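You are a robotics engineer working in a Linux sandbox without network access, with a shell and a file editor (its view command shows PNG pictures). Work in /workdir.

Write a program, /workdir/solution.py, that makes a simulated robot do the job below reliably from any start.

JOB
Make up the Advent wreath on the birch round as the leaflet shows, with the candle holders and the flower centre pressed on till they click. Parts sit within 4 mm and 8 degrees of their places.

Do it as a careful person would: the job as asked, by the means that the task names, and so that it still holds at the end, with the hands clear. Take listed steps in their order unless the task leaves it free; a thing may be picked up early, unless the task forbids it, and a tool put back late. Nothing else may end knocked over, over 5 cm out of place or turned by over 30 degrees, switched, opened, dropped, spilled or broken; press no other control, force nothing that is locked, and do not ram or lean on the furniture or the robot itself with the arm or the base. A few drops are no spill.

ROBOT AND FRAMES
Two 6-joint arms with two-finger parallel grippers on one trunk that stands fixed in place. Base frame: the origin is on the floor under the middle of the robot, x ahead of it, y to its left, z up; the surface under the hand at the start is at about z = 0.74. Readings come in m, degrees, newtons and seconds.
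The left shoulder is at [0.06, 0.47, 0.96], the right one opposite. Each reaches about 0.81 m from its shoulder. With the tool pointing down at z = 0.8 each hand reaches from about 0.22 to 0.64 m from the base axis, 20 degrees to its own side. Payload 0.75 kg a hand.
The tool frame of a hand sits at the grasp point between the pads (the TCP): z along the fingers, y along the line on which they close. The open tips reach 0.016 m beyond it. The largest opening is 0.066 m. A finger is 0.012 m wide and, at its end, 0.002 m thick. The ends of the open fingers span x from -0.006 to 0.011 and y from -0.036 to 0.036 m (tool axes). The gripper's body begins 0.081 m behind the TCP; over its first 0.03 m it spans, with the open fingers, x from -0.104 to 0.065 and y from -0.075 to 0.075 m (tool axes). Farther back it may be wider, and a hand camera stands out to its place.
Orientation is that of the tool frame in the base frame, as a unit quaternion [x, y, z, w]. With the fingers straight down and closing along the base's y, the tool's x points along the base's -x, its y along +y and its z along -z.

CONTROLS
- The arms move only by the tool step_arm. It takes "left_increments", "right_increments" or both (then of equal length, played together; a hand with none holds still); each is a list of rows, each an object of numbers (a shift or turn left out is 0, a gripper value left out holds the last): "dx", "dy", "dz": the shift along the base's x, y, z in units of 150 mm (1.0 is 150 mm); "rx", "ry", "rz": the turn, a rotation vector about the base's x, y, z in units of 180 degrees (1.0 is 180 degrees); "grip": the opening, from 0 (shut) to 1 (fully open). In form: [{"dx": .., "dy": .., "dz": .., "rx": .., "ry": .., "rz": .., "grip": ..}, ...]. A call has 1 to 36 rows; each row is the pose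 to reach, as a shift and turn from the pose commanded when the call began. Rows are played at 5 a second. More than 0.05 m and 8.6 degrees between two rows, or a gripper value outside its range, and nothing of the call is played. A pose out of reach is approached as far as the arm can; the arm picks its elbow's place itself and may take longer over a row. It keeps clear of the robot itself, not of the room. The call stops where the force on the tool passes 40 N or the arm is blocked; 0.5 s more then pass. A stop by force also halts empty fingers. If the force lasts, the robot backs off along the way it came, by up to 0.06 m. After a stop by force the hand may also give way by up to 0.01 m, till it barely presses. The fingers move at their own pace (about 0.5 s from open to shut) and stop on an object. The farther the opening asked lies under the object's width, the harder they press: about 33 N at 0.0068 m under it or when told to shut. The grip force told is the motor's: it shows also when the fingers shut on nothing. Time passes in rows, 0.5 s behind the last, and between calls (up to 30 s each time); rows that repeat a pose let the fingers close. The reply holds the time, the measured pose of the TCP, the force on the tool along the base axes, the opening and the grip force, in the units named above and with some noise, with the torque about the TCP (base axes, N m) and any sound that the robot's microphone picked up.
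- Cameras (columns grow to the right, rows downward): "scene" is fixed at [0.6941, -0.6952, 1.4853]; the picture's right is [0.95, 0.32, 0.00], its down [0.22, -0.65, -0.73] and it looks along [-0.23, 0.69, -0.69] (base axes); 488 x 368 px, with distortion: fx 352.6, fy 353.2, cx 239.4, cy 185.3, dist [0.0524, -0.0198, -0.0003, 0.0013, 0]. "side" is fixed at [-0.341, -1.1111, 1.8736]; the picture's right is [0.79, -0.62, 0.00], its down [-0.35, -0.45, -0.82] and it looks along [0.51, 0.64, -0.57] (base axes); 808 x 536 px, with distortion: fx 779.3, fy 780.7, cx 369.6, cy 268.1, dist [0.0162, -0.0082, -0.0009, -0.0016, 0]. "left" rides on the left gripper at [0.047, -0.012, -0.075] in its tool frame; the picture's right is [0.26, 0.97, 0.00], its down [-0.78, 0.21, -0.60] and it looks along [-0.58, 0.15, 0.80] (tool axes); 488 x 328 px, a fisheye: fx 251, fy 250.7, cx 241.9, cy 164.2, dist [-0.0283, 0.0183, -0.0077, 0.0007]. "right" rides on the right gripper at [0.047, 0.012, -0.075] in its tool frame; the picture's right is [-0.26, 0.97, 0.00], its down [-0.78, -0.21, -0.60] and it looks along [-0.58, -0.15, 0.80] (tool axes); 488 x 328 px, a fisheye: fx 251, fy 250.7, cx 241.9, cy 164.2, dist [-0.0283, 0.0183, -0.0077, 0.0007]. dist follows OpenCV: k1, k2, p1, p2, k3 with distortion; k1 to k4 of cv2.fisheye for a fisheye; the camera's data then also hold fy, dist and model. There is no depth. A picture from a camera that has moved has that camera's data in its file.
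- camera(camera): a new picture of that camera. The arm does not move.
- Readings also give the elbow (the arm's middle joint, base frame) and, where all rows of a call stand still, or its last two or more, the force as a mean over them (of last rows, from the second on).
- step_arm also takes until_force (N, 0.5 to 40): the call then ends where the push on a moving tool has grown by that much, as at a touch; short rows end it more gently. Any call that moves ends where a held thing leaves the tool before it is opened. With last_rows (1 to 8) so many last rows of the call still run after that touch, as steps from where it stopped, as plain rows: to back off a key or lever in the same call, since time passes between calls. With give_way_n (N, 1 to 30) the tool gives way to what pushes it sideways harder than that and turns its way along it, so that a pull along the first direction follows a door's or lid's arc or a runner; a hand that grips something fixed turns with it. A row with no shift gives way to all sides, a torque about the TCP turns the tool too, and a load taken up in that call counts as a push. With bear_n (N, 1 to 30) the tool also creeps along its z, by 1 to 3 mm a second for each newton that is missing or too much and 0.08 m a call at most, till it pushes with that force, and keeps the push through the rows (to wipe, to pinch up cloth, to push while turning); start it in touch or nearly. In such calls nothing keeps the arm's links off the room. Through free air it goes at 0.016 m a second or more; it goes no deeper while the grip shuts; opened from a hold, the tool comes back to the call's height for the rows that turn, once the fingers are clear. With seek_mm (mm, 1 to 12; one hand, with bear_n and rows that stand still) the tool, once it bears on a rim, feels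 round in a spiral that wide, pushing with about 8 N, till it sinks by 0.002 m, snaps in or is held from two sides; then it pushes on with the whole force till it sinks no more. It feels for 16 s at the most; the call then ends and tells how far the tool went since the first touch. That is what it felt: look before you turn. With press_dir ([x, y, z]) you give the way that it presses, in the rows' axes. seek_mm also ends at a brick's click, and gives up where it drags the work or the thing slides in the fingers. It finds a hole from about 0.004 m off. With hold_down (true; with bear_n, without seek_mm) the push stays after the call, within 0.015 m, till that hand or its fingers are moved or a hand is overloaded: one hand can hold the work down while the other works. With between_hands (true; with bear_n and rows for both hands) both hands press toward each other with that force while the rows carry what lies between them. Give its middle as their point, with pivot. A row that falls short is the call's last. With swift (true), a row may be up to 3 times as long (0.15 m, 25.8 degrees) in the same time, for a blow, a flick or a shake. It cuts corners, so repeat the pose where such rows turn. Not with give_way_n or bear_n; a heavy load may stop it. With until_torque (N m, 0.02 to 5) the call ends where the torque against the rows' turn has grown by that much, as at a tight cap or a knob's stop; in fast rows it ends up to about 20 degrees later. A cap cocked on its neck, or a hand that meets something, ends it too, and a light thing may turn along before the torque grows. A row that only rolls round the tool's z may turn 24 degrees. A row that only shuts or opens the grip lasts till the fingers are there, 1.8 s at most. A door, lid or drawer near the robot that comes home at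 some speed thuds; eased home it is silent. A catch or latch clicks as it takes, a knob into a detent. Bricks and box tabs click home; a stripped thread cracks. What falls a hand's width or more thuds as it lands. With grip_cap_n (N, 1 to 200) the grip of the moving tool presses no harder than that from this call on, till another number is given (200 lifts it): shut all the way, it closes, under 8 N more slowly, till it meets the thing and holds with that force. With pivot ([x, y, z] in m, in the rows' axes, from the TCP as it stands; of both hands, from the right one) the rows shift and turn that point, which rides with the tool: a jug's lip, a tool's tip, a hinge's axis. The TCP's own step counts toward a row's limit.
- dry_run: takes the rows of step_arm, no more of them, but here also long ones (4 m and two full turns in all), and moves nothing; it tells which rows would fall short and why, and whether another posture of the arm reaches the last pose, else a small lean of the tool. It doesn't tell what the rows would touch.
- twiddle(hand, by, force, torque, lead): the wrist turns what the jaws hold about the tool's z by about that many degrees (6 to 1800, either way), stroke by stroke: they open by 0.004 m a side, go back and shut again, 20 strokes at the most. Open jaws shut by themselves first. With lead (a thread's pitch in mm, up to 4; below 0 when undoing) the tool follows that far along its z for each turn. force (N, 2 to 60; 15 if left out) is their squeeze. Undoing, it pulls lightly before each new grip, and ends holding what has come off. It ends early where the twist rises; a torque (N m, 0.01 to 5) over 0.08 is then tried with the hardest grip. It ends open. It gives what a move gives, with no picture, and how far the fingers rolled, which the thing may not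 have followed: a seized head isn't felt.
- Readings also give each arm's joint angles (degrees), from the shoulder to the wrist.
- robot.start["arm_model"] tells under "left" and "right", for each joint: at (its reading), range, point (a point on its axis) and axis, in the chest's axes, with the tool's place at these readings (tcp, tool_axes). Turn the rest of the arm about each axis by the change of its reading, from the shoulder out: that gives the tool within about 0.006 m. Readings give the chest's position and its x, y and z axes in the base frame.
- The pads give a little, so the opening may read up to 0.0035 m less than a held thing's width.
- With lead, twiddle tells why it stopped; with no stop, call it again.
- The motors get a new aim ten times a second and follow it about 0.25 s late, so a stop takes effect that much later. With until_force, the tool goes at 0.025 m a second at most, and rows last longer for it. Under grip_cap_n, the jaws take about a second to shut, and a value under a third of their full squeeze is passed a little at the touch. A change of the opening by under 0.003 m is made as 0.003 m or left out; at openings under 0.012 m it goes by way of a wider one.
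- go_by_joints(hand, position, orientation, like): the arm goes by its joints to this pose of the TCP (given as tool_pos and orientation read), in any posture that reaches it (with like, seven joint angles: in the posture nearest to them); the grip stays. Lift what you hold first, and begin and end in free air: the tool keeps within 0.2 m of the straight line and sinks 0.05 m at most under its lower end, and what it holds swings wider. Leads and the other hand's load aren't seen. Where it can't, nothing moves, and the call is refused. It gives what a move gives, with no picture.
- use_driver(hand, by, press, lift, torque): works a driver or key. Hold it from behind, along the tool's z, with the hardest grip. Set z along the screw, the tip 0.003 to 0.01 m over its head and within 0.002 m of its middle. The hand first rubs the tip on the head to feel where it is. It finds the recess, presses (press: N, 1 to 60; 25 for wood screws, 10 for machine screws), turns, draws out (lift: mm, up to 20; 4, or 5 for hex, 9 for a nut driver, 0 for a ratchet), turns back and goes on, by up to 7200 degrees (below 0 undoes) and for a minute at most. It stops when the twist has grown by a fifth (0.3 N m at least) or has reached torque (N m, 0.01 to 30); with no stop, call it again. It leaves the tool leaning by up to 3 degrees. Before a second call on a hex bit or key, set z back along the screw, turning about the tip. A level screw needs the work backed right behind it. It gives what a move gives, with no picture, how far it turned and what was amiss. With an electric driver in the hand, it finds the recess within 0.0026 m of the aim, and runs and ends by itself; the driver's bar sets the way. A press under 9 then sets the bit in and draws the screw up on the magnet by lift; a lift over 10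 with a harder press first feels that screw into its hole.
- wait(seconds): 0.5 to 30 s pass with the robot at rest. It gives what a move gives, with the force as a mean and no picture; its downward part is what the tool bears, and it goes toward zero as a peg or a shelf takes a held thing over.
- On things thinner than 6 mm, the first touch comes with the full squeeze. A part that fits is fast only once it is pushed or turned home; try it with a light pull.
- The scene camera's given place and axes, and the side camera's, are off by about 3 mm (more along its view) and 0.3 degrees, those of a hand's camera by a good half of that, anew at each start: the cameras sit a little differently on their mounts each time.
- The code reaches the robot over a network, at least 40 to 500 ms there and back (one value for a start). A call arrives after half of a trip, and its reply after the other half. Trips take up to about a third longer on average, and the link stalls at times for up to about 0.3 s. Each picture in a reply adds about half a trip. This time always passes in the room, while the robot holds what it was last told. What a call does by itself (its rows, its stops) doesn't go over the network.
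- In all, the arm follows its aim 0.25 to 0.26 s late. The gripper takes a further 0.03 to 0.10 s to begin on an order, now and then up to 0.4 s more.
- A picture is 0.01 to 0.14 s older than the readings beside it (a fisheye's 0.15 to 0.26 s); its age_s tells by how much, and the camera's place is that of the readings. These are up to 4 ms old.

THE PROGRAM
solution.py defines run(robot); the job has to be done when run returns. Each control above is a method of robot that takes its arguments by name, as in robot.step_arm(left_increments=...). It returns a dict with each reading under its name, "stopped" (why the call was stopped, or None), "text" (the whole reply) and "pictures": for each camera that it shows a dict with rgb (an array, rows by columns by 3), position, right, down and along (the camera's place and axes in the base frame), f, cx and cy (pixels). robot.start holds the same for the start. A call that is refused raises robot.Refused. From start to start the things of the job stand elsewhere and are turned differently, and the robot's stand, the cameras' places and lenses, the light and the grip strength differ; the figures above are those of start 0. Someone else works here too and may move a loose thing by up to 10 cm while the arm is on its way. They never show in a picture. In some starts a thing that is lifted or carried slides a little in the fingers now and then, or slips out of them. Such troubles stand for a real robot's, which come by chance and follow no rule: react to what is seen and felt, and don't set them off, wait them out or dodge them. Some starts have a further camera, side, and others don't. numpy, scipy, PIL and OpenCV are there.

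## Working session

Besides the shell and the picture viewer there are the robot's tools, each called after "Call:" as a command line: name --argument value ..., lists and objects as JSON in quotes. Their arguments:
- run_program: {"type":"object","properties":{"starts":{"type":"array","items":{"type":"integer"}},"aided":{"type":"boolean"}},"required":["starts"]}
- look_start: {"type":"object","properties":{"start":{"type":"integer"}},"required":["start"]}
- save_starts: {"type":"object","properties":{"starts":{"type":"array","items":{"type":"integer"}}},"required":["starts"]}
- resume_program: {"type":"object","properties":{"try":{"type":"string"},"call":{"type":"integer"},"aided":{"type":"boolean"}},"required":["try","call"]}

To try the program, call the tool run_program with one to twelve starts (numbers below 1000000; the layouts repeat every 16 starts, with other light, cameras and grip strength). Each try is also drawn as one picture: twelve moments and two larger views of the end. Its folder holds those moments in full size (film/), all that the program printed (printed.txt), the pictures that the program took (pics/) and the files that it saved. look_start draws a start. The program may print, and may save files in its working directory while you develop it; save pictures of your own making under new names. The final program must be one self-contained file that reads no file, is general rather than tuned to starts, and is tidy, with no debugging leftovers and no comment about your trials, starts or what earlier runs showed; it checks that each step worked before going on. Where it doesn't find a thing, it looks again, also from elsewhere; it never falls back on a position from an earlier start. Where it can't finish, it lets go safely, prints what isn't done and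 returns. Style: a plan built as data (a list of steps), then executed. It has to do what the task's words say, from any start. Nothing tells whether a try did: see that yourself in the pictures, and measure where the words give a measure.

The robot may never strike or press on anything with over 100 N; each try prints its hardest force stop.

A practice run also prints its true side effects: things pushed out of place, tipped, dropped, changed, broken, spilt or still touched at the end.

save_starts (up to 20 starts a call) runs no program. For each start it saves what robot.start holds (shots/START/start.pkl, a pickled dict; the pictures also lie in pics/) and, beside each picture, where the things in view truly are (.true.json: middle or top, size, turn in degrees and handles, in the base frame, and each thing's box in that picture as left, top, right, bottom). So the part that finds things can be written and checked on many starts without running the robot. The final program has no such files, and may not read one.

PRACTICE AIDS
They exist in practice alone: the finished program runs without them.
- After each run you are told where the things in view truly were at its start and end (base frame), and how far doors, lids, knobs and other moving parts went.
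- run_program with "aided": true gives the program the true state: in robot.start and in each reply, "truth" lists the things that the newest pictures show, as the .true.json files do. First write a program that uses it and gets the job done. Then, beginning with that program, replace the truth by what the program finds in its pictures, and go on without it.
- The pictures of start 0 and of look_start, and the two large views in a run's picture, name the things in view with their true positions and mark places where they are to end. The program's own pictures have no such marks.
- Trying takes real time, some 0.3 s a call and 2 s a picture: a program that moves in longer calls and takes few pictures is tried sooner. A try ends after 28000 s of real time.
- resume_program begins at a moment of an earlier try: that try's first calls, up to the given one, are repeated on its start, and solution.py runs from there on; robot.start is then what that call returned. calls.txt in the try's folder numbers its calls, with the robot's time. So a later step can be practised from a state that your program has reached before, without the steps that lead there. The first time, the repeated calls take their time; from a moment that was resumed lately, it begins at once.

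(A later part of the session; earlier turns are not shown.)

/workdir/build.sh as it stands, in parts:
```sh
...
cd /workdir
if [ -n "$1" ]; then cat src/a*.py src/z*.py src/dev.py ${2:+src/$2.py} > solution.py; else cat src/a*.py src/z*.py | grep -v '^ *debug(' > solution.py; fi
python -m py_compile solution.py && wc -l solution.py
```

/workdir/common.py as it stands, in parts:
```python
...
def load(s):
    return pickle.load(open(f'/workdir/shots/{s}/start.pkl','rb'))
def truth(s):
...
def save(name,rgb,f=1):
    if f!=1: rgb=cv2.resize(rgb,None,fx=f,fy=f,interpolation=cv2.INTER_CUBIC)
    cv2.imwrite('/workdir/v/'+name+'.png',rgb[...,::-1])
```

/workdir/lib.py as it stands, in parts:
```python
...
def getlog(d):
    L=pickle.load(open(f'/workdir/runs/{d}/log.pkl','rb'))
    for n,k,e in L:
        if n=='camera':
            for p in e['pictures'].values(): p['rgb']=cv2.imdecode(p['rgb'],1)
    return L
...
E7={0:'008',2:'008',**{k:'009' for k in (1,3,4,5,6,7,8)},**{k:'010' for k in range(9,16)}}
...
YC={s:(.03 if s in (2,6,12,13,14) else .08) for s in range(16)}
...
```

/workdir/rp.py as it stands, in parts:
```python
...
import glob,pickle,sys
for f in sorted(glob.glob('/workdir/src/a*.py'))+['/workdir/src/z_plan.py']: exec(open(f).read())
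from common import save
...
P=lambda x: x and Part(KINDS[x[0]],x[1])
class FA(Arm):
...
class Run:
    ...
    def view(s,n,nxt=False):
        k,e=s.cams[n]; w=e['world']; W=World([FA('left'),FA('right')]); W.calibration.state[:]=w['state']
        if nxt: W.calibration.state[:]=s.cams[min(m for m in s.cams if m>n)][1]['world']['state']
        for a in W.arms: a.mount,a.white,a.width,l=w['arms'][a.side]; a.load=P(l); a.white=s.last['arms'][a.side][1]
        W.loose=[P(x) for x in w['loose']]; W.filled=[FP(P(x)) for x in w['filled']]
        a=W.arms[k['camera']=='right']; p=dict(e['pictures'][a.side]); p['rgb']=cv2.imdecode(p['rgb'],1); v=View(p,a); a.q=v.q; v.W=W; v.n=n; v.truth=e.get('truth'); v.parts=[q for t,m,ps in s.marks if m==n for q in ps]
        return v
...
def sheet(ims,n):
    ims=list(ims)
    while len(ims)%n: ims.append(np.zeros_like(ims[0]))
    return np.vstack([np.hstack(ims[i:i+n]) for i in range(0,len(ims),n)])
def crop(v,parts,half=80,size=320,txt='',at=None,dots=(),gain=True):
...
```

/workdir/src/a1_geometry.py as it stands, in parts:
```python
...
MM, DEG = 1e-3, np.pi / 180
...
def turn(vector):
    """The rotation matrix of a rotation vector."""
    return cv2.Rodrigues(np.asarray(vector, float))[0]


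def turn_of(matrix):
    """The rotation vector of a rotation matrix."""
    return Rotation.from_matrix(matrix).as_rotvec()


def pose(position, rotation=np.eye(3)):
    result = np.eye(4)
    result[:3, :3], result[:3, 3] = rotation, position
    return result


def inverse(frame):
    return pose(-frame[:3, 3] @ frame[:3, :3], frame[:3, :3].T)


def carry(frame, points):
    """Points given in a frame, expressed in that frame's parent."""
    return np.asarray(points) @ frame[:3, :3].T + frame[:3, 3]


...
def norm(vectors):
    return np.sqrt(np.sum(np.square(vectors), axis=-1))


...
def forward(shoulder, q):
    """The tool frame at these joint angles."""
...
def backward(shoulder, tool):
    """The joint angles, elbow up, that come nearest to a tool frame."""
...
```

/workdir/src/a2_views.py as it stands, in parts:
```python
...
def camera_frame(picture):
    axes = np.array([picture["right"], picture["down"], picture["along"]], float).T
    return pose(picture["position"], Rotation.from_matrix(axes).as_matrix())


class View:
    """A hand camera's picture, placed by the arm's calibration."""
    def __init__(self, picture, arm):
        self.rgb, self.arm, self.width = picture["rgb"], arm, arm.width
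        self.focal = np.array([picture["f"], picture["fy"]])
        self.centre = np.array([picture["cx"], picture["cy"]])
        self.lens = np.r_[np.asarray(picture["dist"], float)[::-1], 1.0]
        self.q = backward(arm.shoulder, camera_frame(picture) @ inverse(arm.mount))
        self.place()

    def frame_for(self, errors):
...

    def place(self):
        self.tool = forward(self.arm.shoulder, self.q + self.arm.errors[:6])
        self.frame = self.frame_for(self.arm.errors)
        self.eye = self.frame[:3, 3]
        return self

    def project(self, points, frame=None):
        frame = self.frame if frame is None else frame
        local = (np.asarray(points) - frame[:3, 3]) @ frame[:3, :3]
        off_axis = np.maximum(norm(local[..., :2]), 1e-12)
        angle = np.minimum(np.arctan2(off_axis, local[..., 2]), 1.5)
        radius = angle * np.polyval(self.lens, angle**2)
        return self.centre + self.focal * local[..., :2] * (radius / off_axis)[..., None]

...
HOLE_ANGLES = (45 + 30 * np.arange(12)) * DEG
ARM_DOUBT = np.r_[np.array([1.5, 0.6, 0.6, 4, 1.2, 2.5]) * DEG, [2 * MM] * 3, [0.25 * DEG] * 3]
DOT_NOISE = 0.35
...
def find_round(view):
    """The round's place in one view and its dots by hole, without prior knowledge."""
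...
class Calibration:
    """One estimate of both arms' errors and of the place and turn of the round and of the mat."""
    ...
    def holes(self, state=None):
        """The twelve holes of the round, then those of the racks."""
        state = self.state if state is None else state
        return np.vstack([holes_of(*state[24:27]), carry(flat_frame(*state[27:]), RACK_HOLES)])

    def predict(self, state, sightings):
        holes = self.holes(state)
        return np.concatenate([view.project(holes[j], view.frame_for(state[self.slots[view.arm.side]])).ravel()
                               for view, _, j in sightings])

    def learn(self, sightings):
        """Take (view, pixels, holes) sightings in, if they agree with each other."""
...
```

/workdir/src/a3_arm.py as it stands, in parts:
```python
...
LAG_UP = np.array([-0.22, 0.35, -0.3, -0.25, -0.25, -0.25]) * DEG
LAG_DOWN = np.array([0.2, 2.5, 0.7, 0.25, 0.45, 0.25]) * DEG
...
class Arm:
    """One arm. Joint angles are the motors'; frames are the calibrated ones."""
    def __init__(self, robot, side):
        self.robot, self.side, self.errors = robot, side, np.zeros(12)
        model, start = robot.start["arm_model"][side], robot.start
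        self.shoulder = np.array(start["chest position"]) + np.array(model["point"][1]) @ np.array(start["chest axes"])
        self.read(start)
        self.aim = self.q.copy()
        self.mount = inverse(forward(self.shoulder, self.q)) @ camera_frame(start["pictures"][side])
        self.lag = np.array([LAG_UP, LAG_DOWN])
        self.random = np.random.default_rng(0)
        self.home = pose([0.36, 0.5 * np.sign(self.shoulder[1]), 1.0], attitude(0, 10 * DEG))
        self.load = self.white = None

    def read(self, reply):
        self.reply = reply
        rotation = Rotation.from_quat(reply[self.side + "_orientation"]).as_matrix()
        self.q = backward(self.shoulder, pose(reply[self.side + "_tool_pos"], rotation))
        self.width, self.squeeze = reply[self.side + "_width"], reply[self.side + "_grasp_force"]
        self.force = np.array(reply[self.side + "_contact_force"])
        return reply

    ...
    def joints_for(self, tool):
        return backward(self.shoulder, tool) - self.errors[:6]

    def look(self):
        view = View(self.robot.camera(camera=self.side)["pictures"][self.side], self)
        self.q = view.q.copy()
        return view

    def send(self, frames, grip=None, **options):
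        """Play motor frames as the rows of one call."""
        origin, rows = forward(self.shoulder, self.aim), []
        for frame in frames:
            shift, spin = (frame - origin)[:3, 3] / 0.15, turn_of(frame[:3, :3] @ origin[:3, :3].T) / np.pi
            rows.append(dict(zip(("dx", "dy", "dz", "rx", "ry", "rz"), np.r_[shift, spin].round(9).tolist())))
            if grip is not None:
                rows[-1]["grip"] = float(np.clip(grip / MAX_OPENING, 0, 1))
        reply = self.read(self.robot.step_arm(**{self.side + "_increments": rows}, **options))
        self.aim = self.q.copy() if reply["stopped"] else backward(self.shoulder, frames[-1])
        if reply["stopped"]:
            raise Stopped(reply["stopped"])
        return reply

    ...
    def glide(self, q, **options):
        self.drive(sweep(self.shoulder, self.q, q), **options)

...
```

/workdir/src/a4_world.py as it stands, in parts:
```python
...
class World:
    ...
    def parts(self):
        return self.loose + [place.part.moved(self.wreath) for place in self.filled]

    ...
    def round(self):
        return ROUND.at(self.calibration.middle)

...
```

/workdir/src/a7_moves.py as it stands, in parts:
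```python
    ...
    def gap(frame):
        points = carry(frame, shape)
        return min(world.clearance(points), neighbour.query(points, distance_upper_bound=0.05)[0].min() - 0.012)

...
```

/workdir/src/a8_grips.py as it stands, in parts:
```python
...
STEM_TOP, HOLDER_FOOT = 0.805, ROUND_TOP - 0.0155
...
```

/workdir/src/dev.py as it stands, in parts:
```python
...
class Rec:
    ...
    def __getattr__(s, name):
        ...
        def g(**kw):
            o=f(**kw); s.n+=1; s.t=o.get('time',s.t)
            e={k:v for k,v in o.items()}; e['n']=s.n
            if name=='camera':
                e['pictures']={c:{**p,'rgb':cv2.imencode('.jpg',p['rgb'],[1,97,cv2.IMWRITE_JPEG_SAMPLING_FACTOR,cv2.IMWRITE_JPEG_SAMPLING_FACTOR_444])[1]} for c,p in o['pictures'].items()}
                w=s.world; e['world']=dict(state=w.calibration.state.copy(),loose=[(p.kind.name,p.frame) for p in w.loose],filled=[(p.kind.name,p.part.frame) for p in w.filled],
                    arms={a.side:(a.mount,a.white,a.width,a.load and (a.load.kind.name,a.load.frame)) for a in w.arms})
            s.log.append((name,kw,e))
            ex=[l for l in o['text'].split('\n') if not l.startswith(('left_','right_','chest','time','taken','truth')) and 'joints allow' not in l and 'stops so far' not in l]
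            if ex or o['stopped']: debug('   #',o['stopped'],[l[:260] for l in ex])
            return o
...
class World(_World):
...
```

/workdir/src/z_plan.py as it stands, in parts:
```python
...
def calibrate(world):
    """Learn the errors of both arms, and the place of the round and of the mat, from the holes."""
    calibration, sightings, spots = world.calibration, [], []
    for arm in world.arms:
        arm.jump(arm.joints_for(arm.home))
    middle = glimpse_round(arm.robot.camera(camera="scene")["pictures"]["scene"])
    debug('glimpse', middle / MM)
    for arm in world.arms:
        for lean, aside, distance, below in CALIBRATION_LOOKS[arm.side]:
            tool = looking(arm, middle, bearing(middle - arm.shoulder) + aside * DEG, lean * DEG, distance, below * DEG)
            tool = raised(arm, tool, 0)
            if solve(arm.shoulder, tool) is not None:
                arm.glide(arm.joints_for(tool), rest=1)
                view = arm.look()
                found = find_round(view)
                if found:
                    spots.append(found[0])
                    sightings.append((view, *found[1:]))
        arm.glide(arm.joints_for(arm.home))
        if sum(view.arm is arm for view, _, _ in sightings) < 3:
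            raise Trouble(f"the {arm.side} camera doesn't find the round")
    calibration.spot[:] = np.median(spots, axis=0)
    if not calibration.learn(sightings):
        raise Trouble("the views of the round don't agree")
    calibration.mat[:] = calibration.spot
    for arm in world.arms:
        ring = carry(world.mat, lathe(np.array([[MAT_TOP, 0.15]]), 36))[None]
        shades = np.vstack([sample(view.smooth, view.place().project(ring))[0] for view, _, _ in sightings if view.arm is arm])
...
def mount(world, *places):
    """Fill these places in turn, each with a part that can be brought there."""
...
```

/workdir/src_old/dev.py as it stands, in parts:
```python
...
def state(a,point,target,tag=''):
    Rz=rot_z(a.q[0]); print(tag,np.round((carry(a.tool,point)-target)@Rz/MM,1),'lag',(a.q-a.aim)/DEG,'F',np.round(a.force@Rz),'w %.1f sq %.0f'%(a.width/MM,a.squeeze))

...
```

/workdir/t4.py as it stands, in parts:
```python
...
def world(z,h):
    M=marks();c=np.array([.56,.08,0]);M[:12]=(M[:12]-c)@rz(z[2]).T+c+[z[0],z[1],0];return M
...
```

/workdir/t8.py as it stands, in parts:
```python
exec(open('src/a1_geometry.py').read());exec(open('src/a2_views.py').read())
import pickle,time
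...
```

```bash
cd /workdir; cat > t47.py <<'E'
from rp import *
R=Run('012_start14')
S=np.array([.06,.47,.96]); prev=None
for n in range(184,236):
    name,k,e=R.calls[n]
    if name=='camera':
        if k['camera']!='left': continue
        v=R.view(n); q=v.q; err=v.arm.errors[:6].copy(); tag='cam  '
    else:
        if 'left_increments' not in k: continue
        q=backward(S,pose(e['left_tool_pos'],Rotation.from_quat(e['left_orientation']).as_matrix())); r=k['left_increments'][-1]; tag='step %s'%(np.array([r['dx'],r['dy'],r['dz']])*150)
    p=forward(S,q)[:3,3]
    if prev is not None: print(n,'%.1f'%e.get('time',0),tag,'moved',(p-prev[0])/MM,np.round((q-prev[1])/DEG,2).tolist(),np.round(err/DEG,2).tolist() if tag[0]=='c' else '')
    prev=p,q
E
python t47.py; python - <<'E'
import sys; sys.path.insert(0,'/workdir')
import os; os.chdir('/workdir')
from rp import *
R=Run('012_start14'); ims=[]
for n in (109,119,193,200,235):
    for m in (n-1,n):
        v=R.view(m,True); p=R.view(n).parts[0]
        ims.append(crop(v,[p],45 if m==n else 70,300,at=p.foot+p.axis*.008,dots=list(v.W.calibration.holes()[:12])+[np.r_[v.W.calibration.spot[:2],STEM_TOP]]))
save('a',sheet(ims[::2]+ims[1::2],5))
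E
```

```text
185 0.0 cam   moved [ 1.2 -1.3  0.3] [0.06, 0.41, -0.92, -0.68, 0.52, 0.75] [-1.25, 0.7, -0.72, 2.97, -0.85, -3.32]
187 393.2 step [ 6.3  0.  -2.2] moved [ 3.3 -1.1  7.4] [0.18, -0.34, -0.47, -0.34, -0.06, 0.56] 
188 394.2 step [-3.   3.6 -7. ] moved [-1.9  2.1 -6.1] [0.03, -0.07, 1.4, 0.29, -1.31, -0.24] 
189 395.2 step [-0.9 -5.  -0.5] moved [ 0.1 -2.   2.7] [-0.23, -0.03, -0.33, 0.85, 0.11, -1.17] 
190 396.2 step [ 0.2  4.7 -5.2] moved [-0.3  0.1 -2.1] [0.04, 0.01, 0.55, -0.1, -0.9, 0.16] 
191 397.1 step [-1.9 -2.5 -0.6] moved [0.3 0.3 0.1] [-0.02, 0.01, -0.04, 0.41, 0.09, -0.54] 
192 0.0 cam   moved [ 1.  -1.5  0.3] [0.03, 0.34, -0.75, -0.61, 0.31, 0.68] [-1.26, 0.67, -0.6, 3.0, -0.96, -3.36]
194 398.9 step [-0.6  1.2  2.9] moved [-2.6  2.9 -3.4] [-0.02, -0.38, 1.28, 0.5, -0.43, -0.55] 
195 399.8 step [ 2.1 -1.8 -1.1] moved [ 1.  -1.1  2.6] [0.0, -0.03, -0.36, -0.09, 0.1, 0.13] 
196 400.8 step [-2.6  2.  -8. ] moved [-0.4  0.4 -2.8] [-0.02, 0.02, 0.74, 0.63, -1.11, -0.71] 
197 401.8 step [ 0.8 -1.8 -9.8] moved [ 1.  -1.   0.5] [-0.02, 0.11, -0.09, 0.4, -0.47, -0.34] 
198 402.8 step [-2.4  2.2 -0.3] moved [ 0.9 -0.3 -0. ] [0.06, -0.05, 0.43, 0.26, -1.07, -0.03] 
199 0.0 cam   moved [ 0.9 -1.2  0.4] [0.0, 0.32, -0.77, -0.4, 0.48, 0.45] [-1.26, 0.66, -0.56, 3.06, -0.95, -3.38]
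201 404.7 step [ 4.4 -4.9 11.1] moved [-0.3 -1.4  5.4] [-0.16, -0.16, -1.07, -0.28, 1.81, -0.25] 
202 405.7 step [3.2 2.9 8.7] moved [0.3 1.5 0.6] [0.17, -0.0, -0.45, -0.96, 1.07, 1.27] 
203 406.7 step [-2.2  1.9 -4.4] moved [-0.7  0.7 -2.7] [0.07, -0.0, 0.58, -0.29, -0.68, 0.46] 
204 0.0 cam   moved [ 1.  -1.3  0.3] [0.0, 0.34, -0.74, -0.27, 0.35, 0.3] [-1.27, 0.64, -0.55, 3.04, -0.92, -3.41]
206 408.4 step [ 2.2 -1.8  6.3] moved [-0.4  1.2  1.8] [0.01, -0.32, 0.14, 0.1, 0.49, -0.21] 
207 409.4 step [ -1.4   1.4 -10.8] moved [ 1.7 -1.5  1.6] [-0.01, -0.02, 0.22, 0.58, -1.21, -0.54] 
208 410.4 step [-1.   1.6 -1.4] moved [-1.4  2.7 -5.3] [0.07, 0.01, 0.87, 0.26, -0.46, -0.25] 
209 411.4 step [-2.8 -3.3  0.3] moved [-1.2 -1.2 -0.1] [-0.15, -0.01, 0.07, 0.14, -0.09, -0.39] 
210 412.4 step [ 4.5  1.3 -6.1] moved [ 0.8 -0.2 -1.6] [0.0, 0.37, -0.45, 0.18, 0.18, -0.15] 
211 413.4 step [-0.9 -1.5 -2.9] moved [ 0.3 -0.3 -0. ] [0.04, 0.06, -0.09, -0.29, -0.08, 0.29] 
212 414.4 step [-4.1  1.  -3.9] moved [ 1.8 -0.9  0. ] [0.01, 0.07, 0.41, 1.03, -1.51, -0.82] 
213 0.0 cam   moved [ 0.8 -1.   0.1] [0.03, 0.28, -0.58, -0.44, 0.24, 0.52] [-1.28, 0.64, -0.54, 3.02, -0.92, -3.4]
215 416.2 step [ 6.4 -3.  10.7] moved [ 0.3 -1.   2.9] [-0.05, 0.19, -1.36, -0.77, 1.87, 0.56] 
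217 424.3 step [-8.8  6.4 -4.2] moved [-7.8  8.4 -4.9] [-5.87, 1.22, 1.14, 39.48, 8.46, -53.66] 
220 0.0 cam   moved [ 1.1 -1.6  0.1] [0.05, 0.32, -0.63, -0.43, -0.11, 0.6] [-1.28, 0.64, -0.56, 2.99, -0.89, -3.37]
221 432.1 step [5.1 0.1 0.3] moved [ 2.1 -0.5  1.1] [0.11, 0.23, -0.59, -0.1, 0.05, 0.12] 
222 433.1 step [ 0.7 -0.7  3.1] moved [ 0.8 -0.7  2.1] [0.05, 0.02, -0.54, -0.82, 0.29, 1.03] 
223 434.0 step [-5.1 -2.2 -8.1] moved [-1.4 -1.3 -2.1] [-0.27, 0.21, 0.21, 1.29, -0.18, -1.75] 
224 435.0 step [3.6 3.2 1. ] moved [ 1.2  0.7 -0.2] [0.14, 0.08, -0.11, -0.11, -0.07, 0.2] 
225 0.0 cam   moved [ 1.1 -0.7  0.1] [0.08, 0.2, -0.42, -0.32, -0.07, 0.48] [-1.31, 0.65, -0.67, 3.1, -0.65, -3.55]
227 436.7 step [-2.  -3.6  7.3] moved [-3.2  1.5 -2.4] [-0.15, -0.22, 0.58, -0.48, 0.43, 0.36] 
228 437.7 step [ 3.3  1.7 -2.3] moved [ 2.5 -0.6  3.1] [0.16, 0.05, -0.61, -0.35, 0.04, 0.72] 
229 438.7 step [-3.4 -1.5 -0.7] moved [-0.7 -1.3  0.2] [-0.11, 0.02, -0.0, 0.19, -0.12, -0.43] 
230 439.7 step [2.4 2.4 3.5] moved [-0.4  0.5 -1.2] [-0.0, 0.1, -0.11, -0.38, 0.25, 0.48] 
231 440.7 step [-1.2 -1.9 -5.1] moved [ 0.  -0.1 -1.3] [-0.01, 0.16, -0.06, 0.11, -0.06, -0.14] 
232 441.7 step [-0.8 -0.6 -3.8] moved [ 0.   0.1 -0.9] [-0.04, 0.11, 0.04, 0.48, -0.02, -0.42] 
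233 442.7 step [-0.4 -0.2 -3. ] moved [ 0.2 -0.3 -0. ] [-0.09, 0.09, -0.01, 0.75, 0.01, -0.9] 
234 0.0 cam   moved [ 1.  -0.7  0.6] [0.11, 0.14, -0.44, -0.61, -0.05, 0.79] [-1.33, 0.67, -0.68, 3.1, -0.65, -3.53]
```

View /workdir/v/a.png

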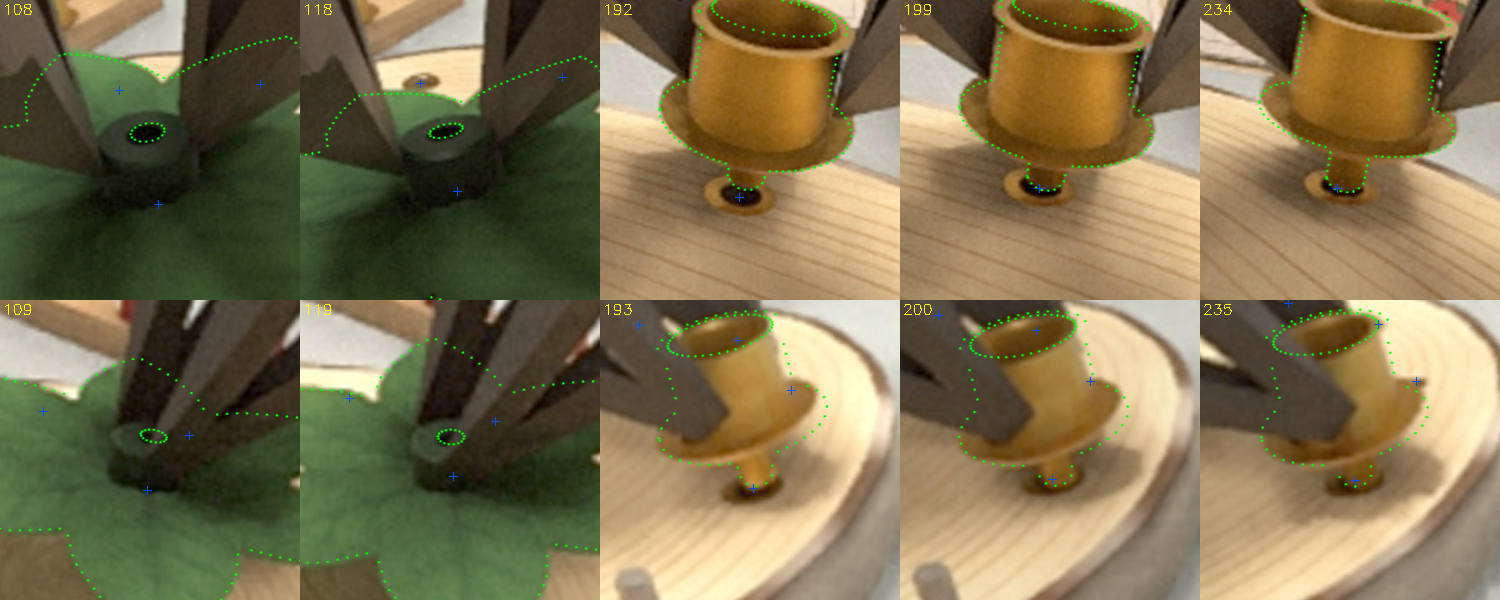

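```bash
cd /workdir; cat > t48.py <<'E'
from rp import *
R=Run('012_start14')
def tool(e,h): return pose(e[h+'_tool_pos'],Rotation.from_quat(e[h+'_orientation']).as_matrix())
print(R.calls[191][2]['text'][:900]); print(R.calls[192][2]['text'][:600]); print({k:v for k,v in R.calls[192][2]['pictures']['left'].items() if k!='rgb'})
for n in list(R.cams)[:70]:
    k,e=R.cams[n]; h=k['camera']; m=max(i for i in R.calls if i<n and R.calls[i][0]!='camera'); r=R.calls[m][2]
    M=e['world']['arms'][h][0]; T=camera_frame(e['pictures'][h])@inverse(M); D=inverse(tool(r,h))@T
    if n%2 or n>95: print(n,h,'moved' if h+'_increments' in R.calls[m][1] else 'still','%.0f'%(r[h+'_width']/MM),D[:3,3]/MM,np.round(turn_of(D[:3,:3])/DEG,2).tolist())
E
python t48.py
```

```text
time: 397.1
left_tool_pos: [0.5577, -0.0041, 0.8129]
left_orientation: [0.311, 0.882, -0.112, 0.335]
left_contact_force: [0.4, -0.3, -1.3]
left_wrist_torque: [-0.02, 0.07, 0.01]
left_width: 0.0279
left_grasp_force: 32.7
left_joint angles: [44.9, 55.3, 0.0, 58.0, -10.6, 25.8, 13.8]
left_elbow: [0.259, 0.2719, 1.082]
right_tool_pos: [0.5591, -0.1068, 0.8682]
right_orientation: [-0.525, 0.727, 0.307, 0.318]
right_contact_force: [-4.3, -1.6, 1.3]
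right_wrist_torque: [-0.04, 0.06, 0.09]
right_width: 0.066
right_grasp_force: 0.2
right_joint angles: [23.7, 44.2, 0.0, 74.5, 63.8, 47.3, -88.3]
right_elbow: [0.2899, -0.369, 1.1339]
left joints allow a turn about the tool's z of: [190.0, -160.0]
chest position: [-0.0001, 0.0001, 0.9599]
chest axes: [[1.0, 0.0, 0.0], [0.0, 1.0, 0.0], [0.0, 0.0, 1.0]]
taken
{'position': array([0.5, 0. , 0.8]), 'right': array([ 0.5,  0.9, -0.2]), 'down': array([0.3, 0. , 1. ]), 'along': array([ 0.8, -0.5, -0.2]), 'f': 251.0, 'cx': 241.9, 'cy': 164.2, 'fy': 250.7, 'dist': array([-0.,  0., -0.,  0.]), 'model': 'fisheye', 'age_s': 0.236}
5 left moved 66 [-1.2 -0.4  0.8] [0.07, 0.04, 0.02]
7 left moved 66 [-1.6  0.5  1.2] [0.21, 0.02, -0.02]
9 left moved 66 [-1.  -0.1  0.2] [0.14, 0.1, -0.05]
11 left moved 66 [-0.9 -0.3  0.4] [0.03, 0.02, 0.08]
13 left moved 66 [-0.2 -0.3  0.5] [-0.01, -0.02, -0.09]
15 left moved 66 [0.1 0.  0.1] [0.06, -0.12, 0.04]
17 left moved 66 [-0.9  0.1 -0.4] [0.1, -0.17, 0.04]
21 right moved 66 [-1.6  0.2  0.3] [0.03, -0.02, 0.01]
23 right moved 66 [-1.1  0.  -0.2] [0.07, -0.03, -0.01]
25 right moved 66 [-0.8 -0.1 -0. ] [-0.05, 0.03, 0.03]
27 right moved 66 [-0.6 -0.3  0. ] [-0.09, 0.01, -0.01]
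29 right moved 66 [-1.7  0.1  0.2] [0.04, -0.16, 0.0]
31 right moved 66 [-1.8  0.3  0.4] [0.13, -0.15, 0.02]
47 left moved 66 [-0.7 -0.4  0.3] [0.09, 0.02, -0.06]
49 left moved 66 [-0.8 -0.1  0.2] [0.09, 0.03, 0.07]
51 left moved 66 [-0.1 -0.3  0.3] [0.05, -0.03, 0.06]
53 left moved 66 [ 0.2 -0.   0.4] [0.2, -0.14, -0.03]
55 left moved 66 [-0.7 -0.7  0.3] [0.07, -0.06, 0.07]
57 left moved 66 [-0.4 -0.4  0.2] [0.05, 0.06, -0.09]
59 left moved 66 [-0.8 -0.7  0.6] [0.2, 0.07, 0.08]
61 left moved 66 [-0.7 -0.2  0.3] [0.06, -0.0, -0.05]
63 left moved 66 [ 0.1 -0.3 -0. ] [0.11, -0.09, 0.05]
65 left moved 66 [-0.5 -0.3  0.3] [0.06, -0.03, 0.07]
67 left moved 66 [ 0.2 -0.1  0.3] [0.05, -0.06, -0.03]
69 left moved 66 [-0.9 -0.3  0.4] [0.16, 0.04, 0.0]
71 left moved 24 [-1.3 -0.3  0.5] [0.13, -0.04, 0.0]
87 right moved 66 [-0.4 -0.8  0.2] [-0.1, 0.11, -0.04]
89 right moved 66 [-1.4  0.5  0.3] [-0.06, -0.04, -0.05]
91 right moved 32 [-0.9 -0.1  0.1] [-0.05, 0.05, 0.05]
99 left moved 66 [-1.8  0.1  1.4] [0.34, 0.12, 0.06]
100 right still 16 [-1.5  0.3  0.2] [0.04, -0.03, 0.03]
108 right moved 16 [-1.3  0.3  0.3] [0.06, -0.09, 0.01]
109 left still 66 [-1.7 -0.2  1.5] [0.18, 0.07, 0.04]
118 right moved 16 [-1.3  0.1  0.2] [0.0, -0.09, -0.04]
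119 left still 66 [-1.6 -0.2  1.6] [0.2, 0.01, -0.06]
125 left moved 66 [-1.5 -0.6  1.4] [0.09, 0.11, 0.06]
126 right still 16 [-1.5  0.3  0.3] [-0.01, -0.04, -0.02]
133 right moved 66 [-0.5 -0.3  0.2] [-0.04, 0.01, 0.03]
135 right moved 66 [-0.9 -0.  -0. ] [0.06, -0.04, 0.03]
137 right moved 66 [-0.3 -0.2  0.2] [0.01, -0.03, 0.03]
139 right moved 66 [-1.  -0.  -0.3] [0.0, -0.07, -0.1]
141 right moved 66 [-0.1 -0.1  0. ] [-0.06, 0.01, -0.07]
143 right moved 66 [-0.8  0.1  0.1] [-0.04, -0.0, 0.02]
145 right moved 66 [-0.2 -0.1  0.1] [-0.06, 0.08, -0.0]
147 right moved 66 [-1.   0.2  0.2] [-0.08, 0.06, -0.07]
149 right moved 66 [-0.6  0.  -0. ] [-0.06, -0.0, 0.02]
151 right moved 66 [-1.3  0.3  0.4] [0.04, 0.04, -0.0]
153 right moved 66 [-0.7 -0.4 -0.1] [-0.06, -0.0, 0.05]
155 right moved 66 [-1.4  0.2  0.1] [0.03, -0.08, 0.03]
157 right moved 66 [-0.5 -0.2 -0.3] [-0.05, 0.03, 0.01]
159 right moved 66 [-1.4  0.1  0.3] [-0.01, -0.01, 0.12]
161 right moved 66 [-0.3 -0.4  0. ] [-0.06, 0.0, 0.04]
163 right moved 66 [-1.4  0.6  0.2] [-0.04, -0.03, -0.07]
166 left moved 66 [-1.3  0.1  0.5] [0.2, -0.04, 0.01]
168 left moved 66 [-0.1  0.1 -0.1] [0.16, -0.12, 0.07]
170 left moved 43 [-0.9 -0.6  0.7] [0.09, -0.02, 0.06]
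182 right moved 66 [-2.   0.1  0.9] [0.05, -0.02, -0.07]
183 left still 28 [-0.9 -0.3  0.8] [0.16, 0.07, 0.06]
185 left moved 28 [-1.5 -0.3  0.9] [0.19, 0.08, 0.06]
186 right still 66 [-2.   0.   0.8] [0.12, -0.04, -0.08]
192 left moved 28 [-1.5 -0.5  0.8] [0.19, -0.03, 0.08]
193 right still 66 [-1.8  0.1  0.6] [-0.04, -0.02, -0.05]
199 left moved 28 [-1.4 -0.3  0.7] [0.06, 0.06, 0.05]
```

```bash
cd /workdir; cat > t48.py <<'E'
from rp import *
np.set_printoptions(precision=2)
def tool(e,h): return pose(e[h+'_tool_pos'],Rotation.from_quat(e[h+'_orientation']).as_matrix())
for run in ('012_start14','012_start13','011_start0'):
  R=Run(run)
  for hh in ('left','right'):
    rows=[]
    for n in R.cams:
        k,e=R.cams[n]; h=k['camera']; m=max(i for i in R.calls if i<n and R.calls[i][0]!='camera'); r=R.calls[m][2]
        if h==hh: rows.append((tool(r,h),camera_frame(e['pictures'][h])))
    T=np.array([r[0] for r in rows]); C=np.array([r[1] for r in rows]); D=np.array([inverse(a)@b for a,b in rows])
    y=D[:,:3,3]/MM; A=np.concatenate([np.tile(np.eye(3),(len(T),1,1)),T[:,:3,:3].transpose(0,2,1)],2).reshape(-1,6)
    x=np.linalg.lstsq(A,y.ravel(),rcond=None)[0]; print(run,hh,'raw sd',y.std(0),'fit',x,'res',(A@x-y.ravel()).reshape(-1,3).std(0))
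    y=np.array([turn_of(d[:3,:3]@D[0,:3,:3].T) for d in D])/DEG
    x=np.linalg.lstsq(A,y.ravel(),rcond=None)[0]; print('      rot raw sd',y.std(0),'fit',x,'res',(A@x-y.ravel()).reshape(-1,3).std(0))
E
python t48.py
```

```text
012_start14 left raw sd [0.55 0.25 0.32] fit [ 47.19 -12.48 -75.35  -0.36  -0.99   1.24] res [0.17 0.17 0.16]
      rot raw sd [0.06 0.07 0.05] fit [ 0.12 -0.11 -0.07  0.12  0.   -0.03] res [0.05 0.04 0.05]
012_start14 right raw sd [0.53 0.25 0.32] fit [ 47.26  12.5  -75.3   -0.82   0.44   1.  ] res [0.17 0.16 0.14]
      rot raw sd [0.07 0.06 0.05] fit [ 0.03  0.07 -0.06  0.11 -0.01 -0.02] res [0.05 0.05 0.05]
012_start13 left raw sd [0.46 0.24 0.29] fit [ 47.2  -12.4  -75.39  -0.19  -0.74   0.8 ] res [0.17 0.19 0.16]
      rot raw sd [0.05 0.05 0.05] fit [ 0.02 -0.08  0.06  0.    0.01  0.03] res [0.05 0.05 0.05]
012_start13 right raw sd [0.39 0.28 0.2 ] fit [ 47.22  12.44 -75.26  -0.59   0.25   0.72] res [0.17 0.19 0.16]
      rot raw sd [0.04 0.05 0.03] fit [ 0.03 -0.09 -0.02 -0.01  0.01 -0.01] res [0.04 0.05 0.03]
011_start0 left raw sd [0.47 0.54 0.26] fit [ 47.12 -12.47 -75.49  -0.91  -0.22   0.96] res [0.23 0.18 0.19]
      rot raw sd [0.05 0.06 0.06] fit [ 0.05  0.01 -0.05  0.03 -0.    0.03] res [0.05 0.06 0.06]
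011_start0 right raw sd [0.83 0.35 0.37] fit [ 47.    12.47 -75.87  -0.02   0.95   0.27] res [0.73 0.21 0.35]
      rot raw sd [0.05 0.08 0.05] fit [0.1  0.   0.04 0.04 0.01 0.1 ] res [0.04 0.08 0.05]
```

```bash
cd /workdir
python - <<'E'
def sub(f,a,b,c=1):
    s=open(f).read(); assert a in s,(f,a); open(f,'w').write(s.replace(a,b,c))
sub('src/a2_views.py','''        self.q = backward(arm.shoulder, camera_frame(picture) @ inverse(arm.mount))
        self.place()
''','''        self.told, self.reading = camera_frame(picture), forward(arm.shoulder, arm.q)
        self.place()
''')
sub('src/a2_views.py','''    def place(self):
''','''    def place(self):
        camera = pose(self.told[:3, 3] - self.arm.bias[:3], turn(-self.arm.bias[3:]) @ self.told[:3, :3])
        self.q = backward(self.arm.shoulder, camera @ inverse(self.arm.mount))
''')
sub('src/a2_views.py','[2 * MM] * 3, [0.25 * DEG] * 3]','[0.3 * MM] * 3, [0.08 * DEG] * 3]')
sub('src/a3_arm.py','''        self.lag = np.array([LAG_UP, LAG_DOWN])
        self.random''','''        self.bias, self.lag = np.zeros(6), np.array([LAG_UP, LAG_DOWN])
        self.random''')
sub('src/a3_arm.py','''    def send(self''','''    def learn_mount(self, views):
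        """Tell the camera's mount from the steady error, in base axes, of the places that its pictures give."""
        gaps = [inverse(view.reading @ self.mount) @ view.told for view in views]
        slope = np.vstack([np.c_[np.eye(3), view.told[:3, :3].T] for view in views] + [0.1 * np.eye(6)[3:]])
        shift, spin = (np.linalg.lstsq(slope, np.concatenate(misses + [np.zeros(3)]), rcond=None)[0]
                       for misses in ([gap[:3, 3] for gap in gaps], [turn_of(gap[:3, :3]) for gap in gaps]))
        self.mount, self.bias = self.mount @ pose(shift[:3], turn(spin[:3])), np.r_[shift[3:], spin[3:]]
        for view in views:
            view.place()

    def send(self''')
sub('src/z_plan.py','''    for arm in world.arms:
        for lean, aside''','''    for arm in world.arms:
        views = []
        for lean, aside''')
sub('src/z_plan.py','''                view = arm.look()
                found = find_round(view)
                if found:
                    spots.append(found[0])
                    sightings.append((view, *found[1:]))
        arm.glide(arm.joints_for(arm.home))
''','''                views.append(arm.look())
        arm.glide(arm.joints_for(arm.home))
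        arm.learn_mount(views)
        for view in views:
            found = find_round(view)
            if found:
                spots.append(found[0])
                sightings.append((view, *found[1:]))
''')
sub('src/dev.py','(a.mount,a.white,','((a.mount,a.bias),a.white,')
sub('rp.py',"a.mount,a.white,a.width,l=w['arms'][a.side]; a.load=P(l);","mb,a.white,a.width,l=w['arms'][a.side]; a.mount,a.bias=mb if isinstance(mb,tuple) else (mb,np.zeros(6)); a.q=np.zeros(6); a.load=P(l);")
E
cat > t49.py <<'E'
from rp import *
import lib
np.set_printoptions(precision=2)
def tool(e,h): return pose(e[h+'_tool_pos'],Rotation.from_quat(e[h+'_orientation']).as_matrix())
for s in range(16):
    L=lib.getlog(f'{lib.E7[s]}_start{s}'); arms=[FA('left'),FA('right')]; W=World(arms); V={'left':[],'right':[]}; st=pickle.load(open(f'shots/{s}/start.pkl','rb'))
    for a in arms: a.mount=inverse(tool(st,a.side))@camera_frame(st['pictures'][a.side]); a.bias=np.zeros(6); a.width=.066; a.shoulder=np.array(st["chest position"]) + np.array(st['arm_model'][a.side]["point"][1])
    allv=[]; cal=False
    for n,k,e in L:
        if n=='mark': cal|=k=='cal'; continue
        if n!='camera': last=e; continue
        if k['camera'] not in V: continue
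        a=arms[k['camera']=='right']; a.q=backward(a.shoulder,tool(last,a.side)); v=View(e['pictures'][a.side],a); allv.append(v)
        if not cal: V[a.side].append(v)
    out=[]
    for a in arms:
        a.learn_mount(V[a.side]); res=np.array([(inverse(v.reading)@forward(a.shoulder,v.place().q))[:3,3] for v in allv if v.arm is a])/MM
        out.append('%s %s res %.2f'%(a.mount[:3,3]/MM,(turn_of(a.mount[:3,:3])/DEG).round(1),np.median(norm(res))))
    S=[(v,f) for a in arms for v in V[a.side] for f in [find_round(v)] if f]; C=W.calibration; C.spot[:]=np.median([f[0] for v,f in S],0); C.learn([(v,*f[1:]) for v,f in S])
    print(s,*out,'miss %.2f'%C.miss,C.spot/[MM,MM,DEG]-[560,lib.YC[s]*1000,0],(C.state[6:12]/np.repeat([MM,DEG],3)).round(2))
E
python t49.py
```

```text
0 [ 47.13 -12.5  -75.57] [-31.2 -24.   72.5] res 0.25 [ 47.38  12.57 -75.19] [-25.8 -33.3 100.8] res 0.23 miss 0.29 [1.13 1.27 0.26] [ 0.57 -0.41 -1.14  0.02 -0.04  0.  ]
1 [ 47.17 -12.72 -75.3 ] [-31.1 -24.1  72.5] res 0.29 [ 47.79  12.69 -74.77] [-25.7 -33.3 100.8] res 0.24 miss 0.26 [ 0.2  -0.11  0.01] [-0.86  0.77  0.47 -0.21 -0.23  0.  ]
2 [ 47.33 -12.51 -75.35] [-31.2 -24.   72.5] res 0.31 [ 47.01  12.1  -76.07] [-25.7 -33.4 100.8] res 0.23 miss 0.28 [-7.79 -0.38 -0.31] [-0.65 -0.15  0.52 -0.16 -0.1   0.  ]
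3 [ 47.09 -12.57 -75.3 ] [-31.1 -24.   72.6] res 0.28 [ 47.21  12.43 -74.97] [-25.6 -33.4 100.8] res 0.29 miss 0.37 [5.12 3.34 0.37] [ 0.    1.46 -0.53 -0.23 -0.12 -0.  ]
4 [ 47.27 -12.44 -75.55] [-31.1 -24.1  72.4] res 0.25 [ 47.    12.45 -75.34] [-25.7 -33.4 100.7] res 0.29 miss 0.36 [4.35 1.24 0.  ] [ 1.95 -0.09 -1.73  0.04  0.23  0.  ]
5 [ 47.4  -12.46 -75.09] [-31.1 -24.1  72.6] res 0.31 [ 47.37  12.49 -75.22] [-25.6 -33.4 100.8] res 0.31 miss 0.35 [-2.82  5.81 -0.3 ] [ 0.37  1.04  0.03 -0.38  0.12 -0.  ]
6 [ 47.13 -12.32 -75.64] [-31.1 -23.9  72.4] res 0.29 [ 47.17  12.33 -75.44] [-25.6 -33.4 100.9] res 0.25 miss 0.22 [-1.3   1.93  0.3 ] [-0.26  0.77 -0.07 -0.18 -0.08 -0.  ]
7 [ 47.16 -12.41 -75.07] [-31.1 -24.   72.4] res 0.32 [ 47.22  12.42 -75.21] [-25.6 -33.4 100.9] res 0.21 miss 0.29 [-0.68 -5.45 -0.49] [ 1.02  0.   -1.29 -0.06  0.04  0.  ]
8 [ 47.07 -12.27 -75.66] [-31.2 -23.9  72.3] res 0.25 [ 47.25  12.48 -75.62] [-25.6 -33.5 100.9] res 0.21 miss 0.30 [ 1.15 -4.92 -0.34] [-0.45  0.11 -1.19  0.01 -0.15 -0.  ]
9 [ 47.04 -12.42 -75.53] [-31.2 -23.9  72.3] res 0.36 [ 47.37  12.19 -74.51] [-25.7 -33.4 101. ] res 0.30 miss 0.20 [2.   3.7  0.65] [-0.28  0.35 -0.04 -0.05 -0.16 -0.  ]
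10 [ 46.98 -12.53 -75.61] [-31.1 -23.9  72.4] res 0.29 [ 47.04  12.33 -75.71] [-25.6 -33.4 100.8] res 0.23 miss 0.31 [ 1.22 -0.57  0.08] [-0.36  0.56  0.32 -0.24 -0.03  0.  ]
11 [ 46.88 -12.48 -75.74] [-31.2 -24.   72.4] res 0.23 [ 46.96  12.56 -76.04] [-25.7 -33.3 100.8] res 0.27 miss 0.27 [ 3.09 -2.76 -0.31] [-0.47  0.02 -0.75 -0.06 -0.13 -0.  ]
12 [ 47.12 -12.41 -75.61] [-31.2 -23.9  72.4] res 0.31 [ 47.14  12.36 -75.54] [-25.5 -33.5 101.1] res 0.30 miss 0.29 [0.92 5.75 0.58] [-0.   -0.76 -1.11  0.13 -0.11  0.  ]
13 [ 47.35 -12.52 -75.05] [-31.2 -24.   72.4] res 0.25 [ 46.88  12.18 -75.72] [-25.7 -33.3 100.8] res 0.24 miss 0.32 [ 1.55 -3.43 -0.22] [ 0.08 -0.75 -0.25 -0.07 -0.07  0.  ]
14 [ 47.1  -12.56 -75.48] [-31.2 -24.   72.4] res 0.25 [ 47.45  12.54 -75.12] [-25.8 -33.3 100.8] res 0.29 miss 0.32 [ 2.05 -3.84 -0.3 ] [ 0.81 -0.73 -1.16  0.04  0.01 -0.  ]
15 [ 47.08 -12.46 -76.04] [-31.2 -23.9  72.3] res 0.28 [ 46.8   12.34 -75.59] [-25.5 -33.6 100.8] res 0.61 miss 0.30 [9.01 9.55 1.39] [ 0.56  0.9  -0.88 -0.17  0.02  0.  ]
```

```bash
cd /workdir; cat > t50.py <<'E'
from rp import *
import lib,rp
np.set_printoptions(precision=2)
def tool(e,h): return pose(e[h+'_tool_pos'],Rotation.from_quat(e[h+'_orientation']).as_matrix())
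tot={}
for s in range(16):
    L=lib.getlog(f'{lib.E7[s]}_start{s}'); arms=[FA('left'),FA('right')]; W=World(arms); V={'left':[],'right':[]}; st=pickle.load(open(f'shots/{s}/start.pkl','rb'))
    for a in arms: a.mount=a.m0=inverse(tool(st,a.side))@camera_frame(st['pictures'][a.side]); a.bias=np.zeros(6); a.width=.066; a.shoulder=np.array(st["chest position"]) + np.array(st['arm_model'][a.side]["point"][1])
    for n,k,e in L:
        if n=='mark':
            if k=='cal': break
            continue
        if n!='camera': last=e; continue
        if k['camera'] not in V: continue
        a=arms[k['camera']=='right']; a.q=backward(a.shoulder,tool(last,a.side)); V[a.side].append(View(e['pictures'][a.side],a))
    S=[(v,f) for a in arms for v in V[a.side] for f in [find_round(v)] if f]; out=[]
    for name,bias,md,rd in (('old',0,2,.25),('b2',1,2,.25),('b1',1,1,.15),('tight',1,.3,.08),('neg',-1,2,.25)):
        for a in arms:
            a.mount=a.m0; a.bias=np.zeros(6)
            for v in V[a.side]: v.place()
            if bias: a.learn_mount(V[a.side])
            if bias<0: a.bias=-a.bias; a.mount=a.m0@inverse(a.mount)@a.m0
        rp.ARM_DOUBT[6:9]=md*MM; rp.ARM_DOUBT[9:]=rd*DEG
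        C=Calibration(arms); C.spot[:]=np.median([f[0] for v,f in S],0); G=[(v.place(),*f[1:]) for v,f in S]; C.learn(G)
        r=np.concatenate([g[1].ravel() for g in G])-C.predict(C.state,G); er=norm(C.spot[:2]/MM-[560,lib.YC[s]*1000])
        out.append('%s %.2f/%.1f'%(name,np.sqrt(np.mean(np.clip(r,-1.5,1.5)**2)),er)); tot.setdefault(name,[]).append((np.sqrt(np.mean(np.clip(r,-1.5,1.5)**2)),er))
        if name=='b2': ex=(C.state[6:9]/MM).round(1),(C.state[18:21]/MM).round(1),(arms[0].bias[:3]/MM).round(1)
    print(s,*out,*ex)
for k,v in tot.items(): print(k,np.mean(v,0))
E
python t50.py
```

```text
0 old 0.23/3.7 b2 0.22/2.9 b1 0.23/2.7 tight 0.28/1.7 neg 0.24/4.5 [ 1.2 -1.1 -2.8] [-1.  -0.3  2.8] [-0.8 -0.1  0.9]
1 old 0.23/1.5 b2 0.23/1.9 b1 0.24/1.6 tight 0.28/0.2 neg 0.26/1.1 [-1.2  0.9  1.2] [-2.6 -1.5 -1.3] [0.7 0.9 1.2]
2 old 0.28/7.6 b2 0.28/7.9 b1 0.29/7.7 tight 0.33/7.8 neg 0.29/7.4 [-1.3 -0.6  1.5] [1.4 1.5 0.1] [-0.7 -0.3  1.2]
3 old 0.32/6.1 b2 0.32/5.9 b1 0.33/5.9 tight 0.38/6.1 neg 0.32/6.4 [ 0.2  2.4 -1.2] [-0.3 -2.7 -2.8] [-0.9  0.4  1.1]
4 old 0.27/4.0 b2 0.26/3.8 b1 0.27/3.8 tight 0.39/4.5 neg 0.28/4.3 [ 3.9 -0.7 -4.6] [ 0.2 -0.5 -1.3] [0.  0.6 0.6]
5 old 0.30/5.5 b2 0.31/6.1 b1 0.32/6.2 tight 0.35/6.5 neg 0.32/5.0 [0.5 1.2 0.2] [ 1.9  1.6 -2.2] [-0.1 -1.   1.4]
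6 old 0.23/1.6 b2 0.23/2.2 b1 0.23/2.2 tight 0.25/2.3 neg 0.24/1.3 [-0.4  1.4 -0.1] [ 0.8  1.1 -1.2] [ 0.1 -1.   0.7]
7 old 0.27/3.7 b2 0.25/3.7 b1 0.26/3.9 tight 0.31/5.5 neg 0.30/3.8 [ 1.8 -0.3 -3. ] [-1.7 -0.2 -0.2] [-0.8 -0.8  1.6]
8 old 0.32/5.2 b2 0.31/3.9 b1 0.31/4.0 tight 0.36/5.1 neg 0.33/6.6 [-0.9  0.4 -3.3] [-1.9  0.2 -0.1] [ 0.6 -1.   1. ]
9 old 0.23/3.7 b2 0.23/3.7 b1 0.24/3.9 tight 0.25/4.2 neg 0.24/3.8 [-0.2  0.5 -0. ] [ 1.1 -0.6  0.3] [-0.7 -0.6  0.9]
10 old 0.26/2.8 b2 0.26/2.4 b1 0.27/2.2 tight 0.33/1.3 neg 0.26/3.3 [-0.7  0.8  1.1] [ 2.   2.3 -3.2] [-0.3 -0.6  0.8]
11 old 0.24/4.4 b2 0.22/4.0 b1 0.23/4.0 tight 0.28/4.1 neg 0.26/4.7 [-0.8 -0.3 -2.1] [ 1.4  1.  -2.5] [0.7 0.4 0.6]
12 old 0.25/5.0 b2 0.25/5.6 b1 0.26/5.6 tight 0.33/5.8 neg 0.26/4.4 [-0.  -1.3 -3.5] [ 1.5  1.8 -2.4] [ 0.4 -0.4  0.6]
13 old 0.32/3.3 b2 0.31/3.1 b1 0.32/3.1 tight 0.37/3.8 neg 0.33/3.6 [ 0.3 -1.7 -0.7] [-3.1  0.6  1.6] [-0.1 -0.7  1.2]
14 old 0.28/2.6 b2 0.26/2.4 b1 0.27/2.7 tight 0.36/4.4 neg 0.32/2.8 [ 1.5 -1.6 -3.2] [-2.4  0.4  2.6] [-0.3 -1.   1.1]
15 old 0.25/12.3 b2 0.24/12.1 b1 0.25/12.3 tight 0.33/13.1 neg 0.26/12.5 [ 1.2  1.3 -2.7] [ 1.9 -2.4  0.6] [-0.6 -0.5  0.4]
old [0.27 4.57]
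b2 [0.26 4.47]
b1 [0.27 4.48]
tight [0.32 4.78]
neg [0.28 4.72]
```

```bash
cd /workdir; sed -i 's/\[0.3 \* MM\] \* 3, \[0.08 \* DEG\] \* 3\]/[2 * MM] * 3, [0.25 * DEG] * 3]/' src/a2_views.py; cat > t51.py <<'E'
from rp import *
import lib,rp
np.set_printoptions(precision=1)
def tool(e,h): return pose(e[h+'_tool_pos'],Rotation.from_quat(e[h+'_orientation']).as_matrix())
ims=[]
for s in (0,1,4,5,7,8,10,13):
    L=lib.getlog(f'{lib.E7[s]}_start{s}'); arms=[FA('left'),FA('right')]; W=World(arms); V={'left':[],'right':[]}; st=pickle.load(open(f'shots/{s}/start.pkl','rb')); A=[]; cal=0
    for a in arms: a.mount=a.m0=inverse(tool(st,a.side))@camera_frame(st['pictures'][a.side]); a.bias=np.zeros(6); a.width=.066; a.shoulder=np.array(st["chest position"]) + np.array(st['arm_model'][a.side]["point"][1])
    for n,k,e in L:
        if n=='mark': cal|=k=='cal'; continue
        if n!='camera': last=e; continue
        if k['camera'] not in V: continue
        a=arms[k['camera']=='right']; a.q=backward(a.shoulder,tool(last,a.side)); v=View(e['pictures'][a.side],a); A.append(v)
        if not cal: V[a.side].append(v)
    for a in arms: a.learn_mount(V[a.side])
    S=[(v,f) for a in arms for v in V[a.side] for f in [find_round(v)] if f]; C=W.calibration; C.spot[:]=np.median([f[0] for v,f in S],0); C.learn([(v,*f[1:]) for v,f in S])
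    v=V['left'][0].place(); im=np.percentile([x.rgb for x in A if x.arm is arms[0]],75,axis=0).astype(np.uint8); row=[]
    for side in (-1,1):
        tips=carry(v.tool,np.array([[-4,33*side,16],[7,33*side,16]])*MM); p0=v.project(tips,v.tool@v.arm.mount); p1=v.project(tips); c=p0.mean(0)
        f=4; b=cv2.warpAffine(im,np.array([[f,0,90-f*c[0]],[0,f,110-f*c[1]]]),(180,220),flags=cv2.INTER_CUBIC)
        for p,col in ((p0,(0,255,0)),(p1,(255,0,0))):
            for u in (p-c)*f+[90,110]: cv2.circle(b,tuple(u.astype(int).tolist()),3,col,-1)
        row.append(b)
    ims.append(np.vstack(row)); print(s,C.state[6:9]/MM,C.state[9:12]/DEG)
save('a',np.hstack(ims))
E
python t51.py
```

```text
0 [ 1.2 -1.1 -2.8] [-0.1 -0.2  0. ]
1 [-1.2  0.9  1.2] [-0.2 -0.3  0. ]
4 [ 3.9 -0.7 -4.6] [ 0.1 -0.   0. ]
5 [0.5 1.2 0.2] [-0.4  0.1 -0. ]
7 [ 1.8 -0.3 -3. ] [-0.1 -0.1  0. ]
8 [-0.9  0.4 -3.3] [ 0.1 -0.2 -0. ]
10 [-0.7  0.8  1.1] [-0.3  0.   0. ]
13 [ 0.3 -1.7 -0.7] [-0.3 -0.1  0. ]
```

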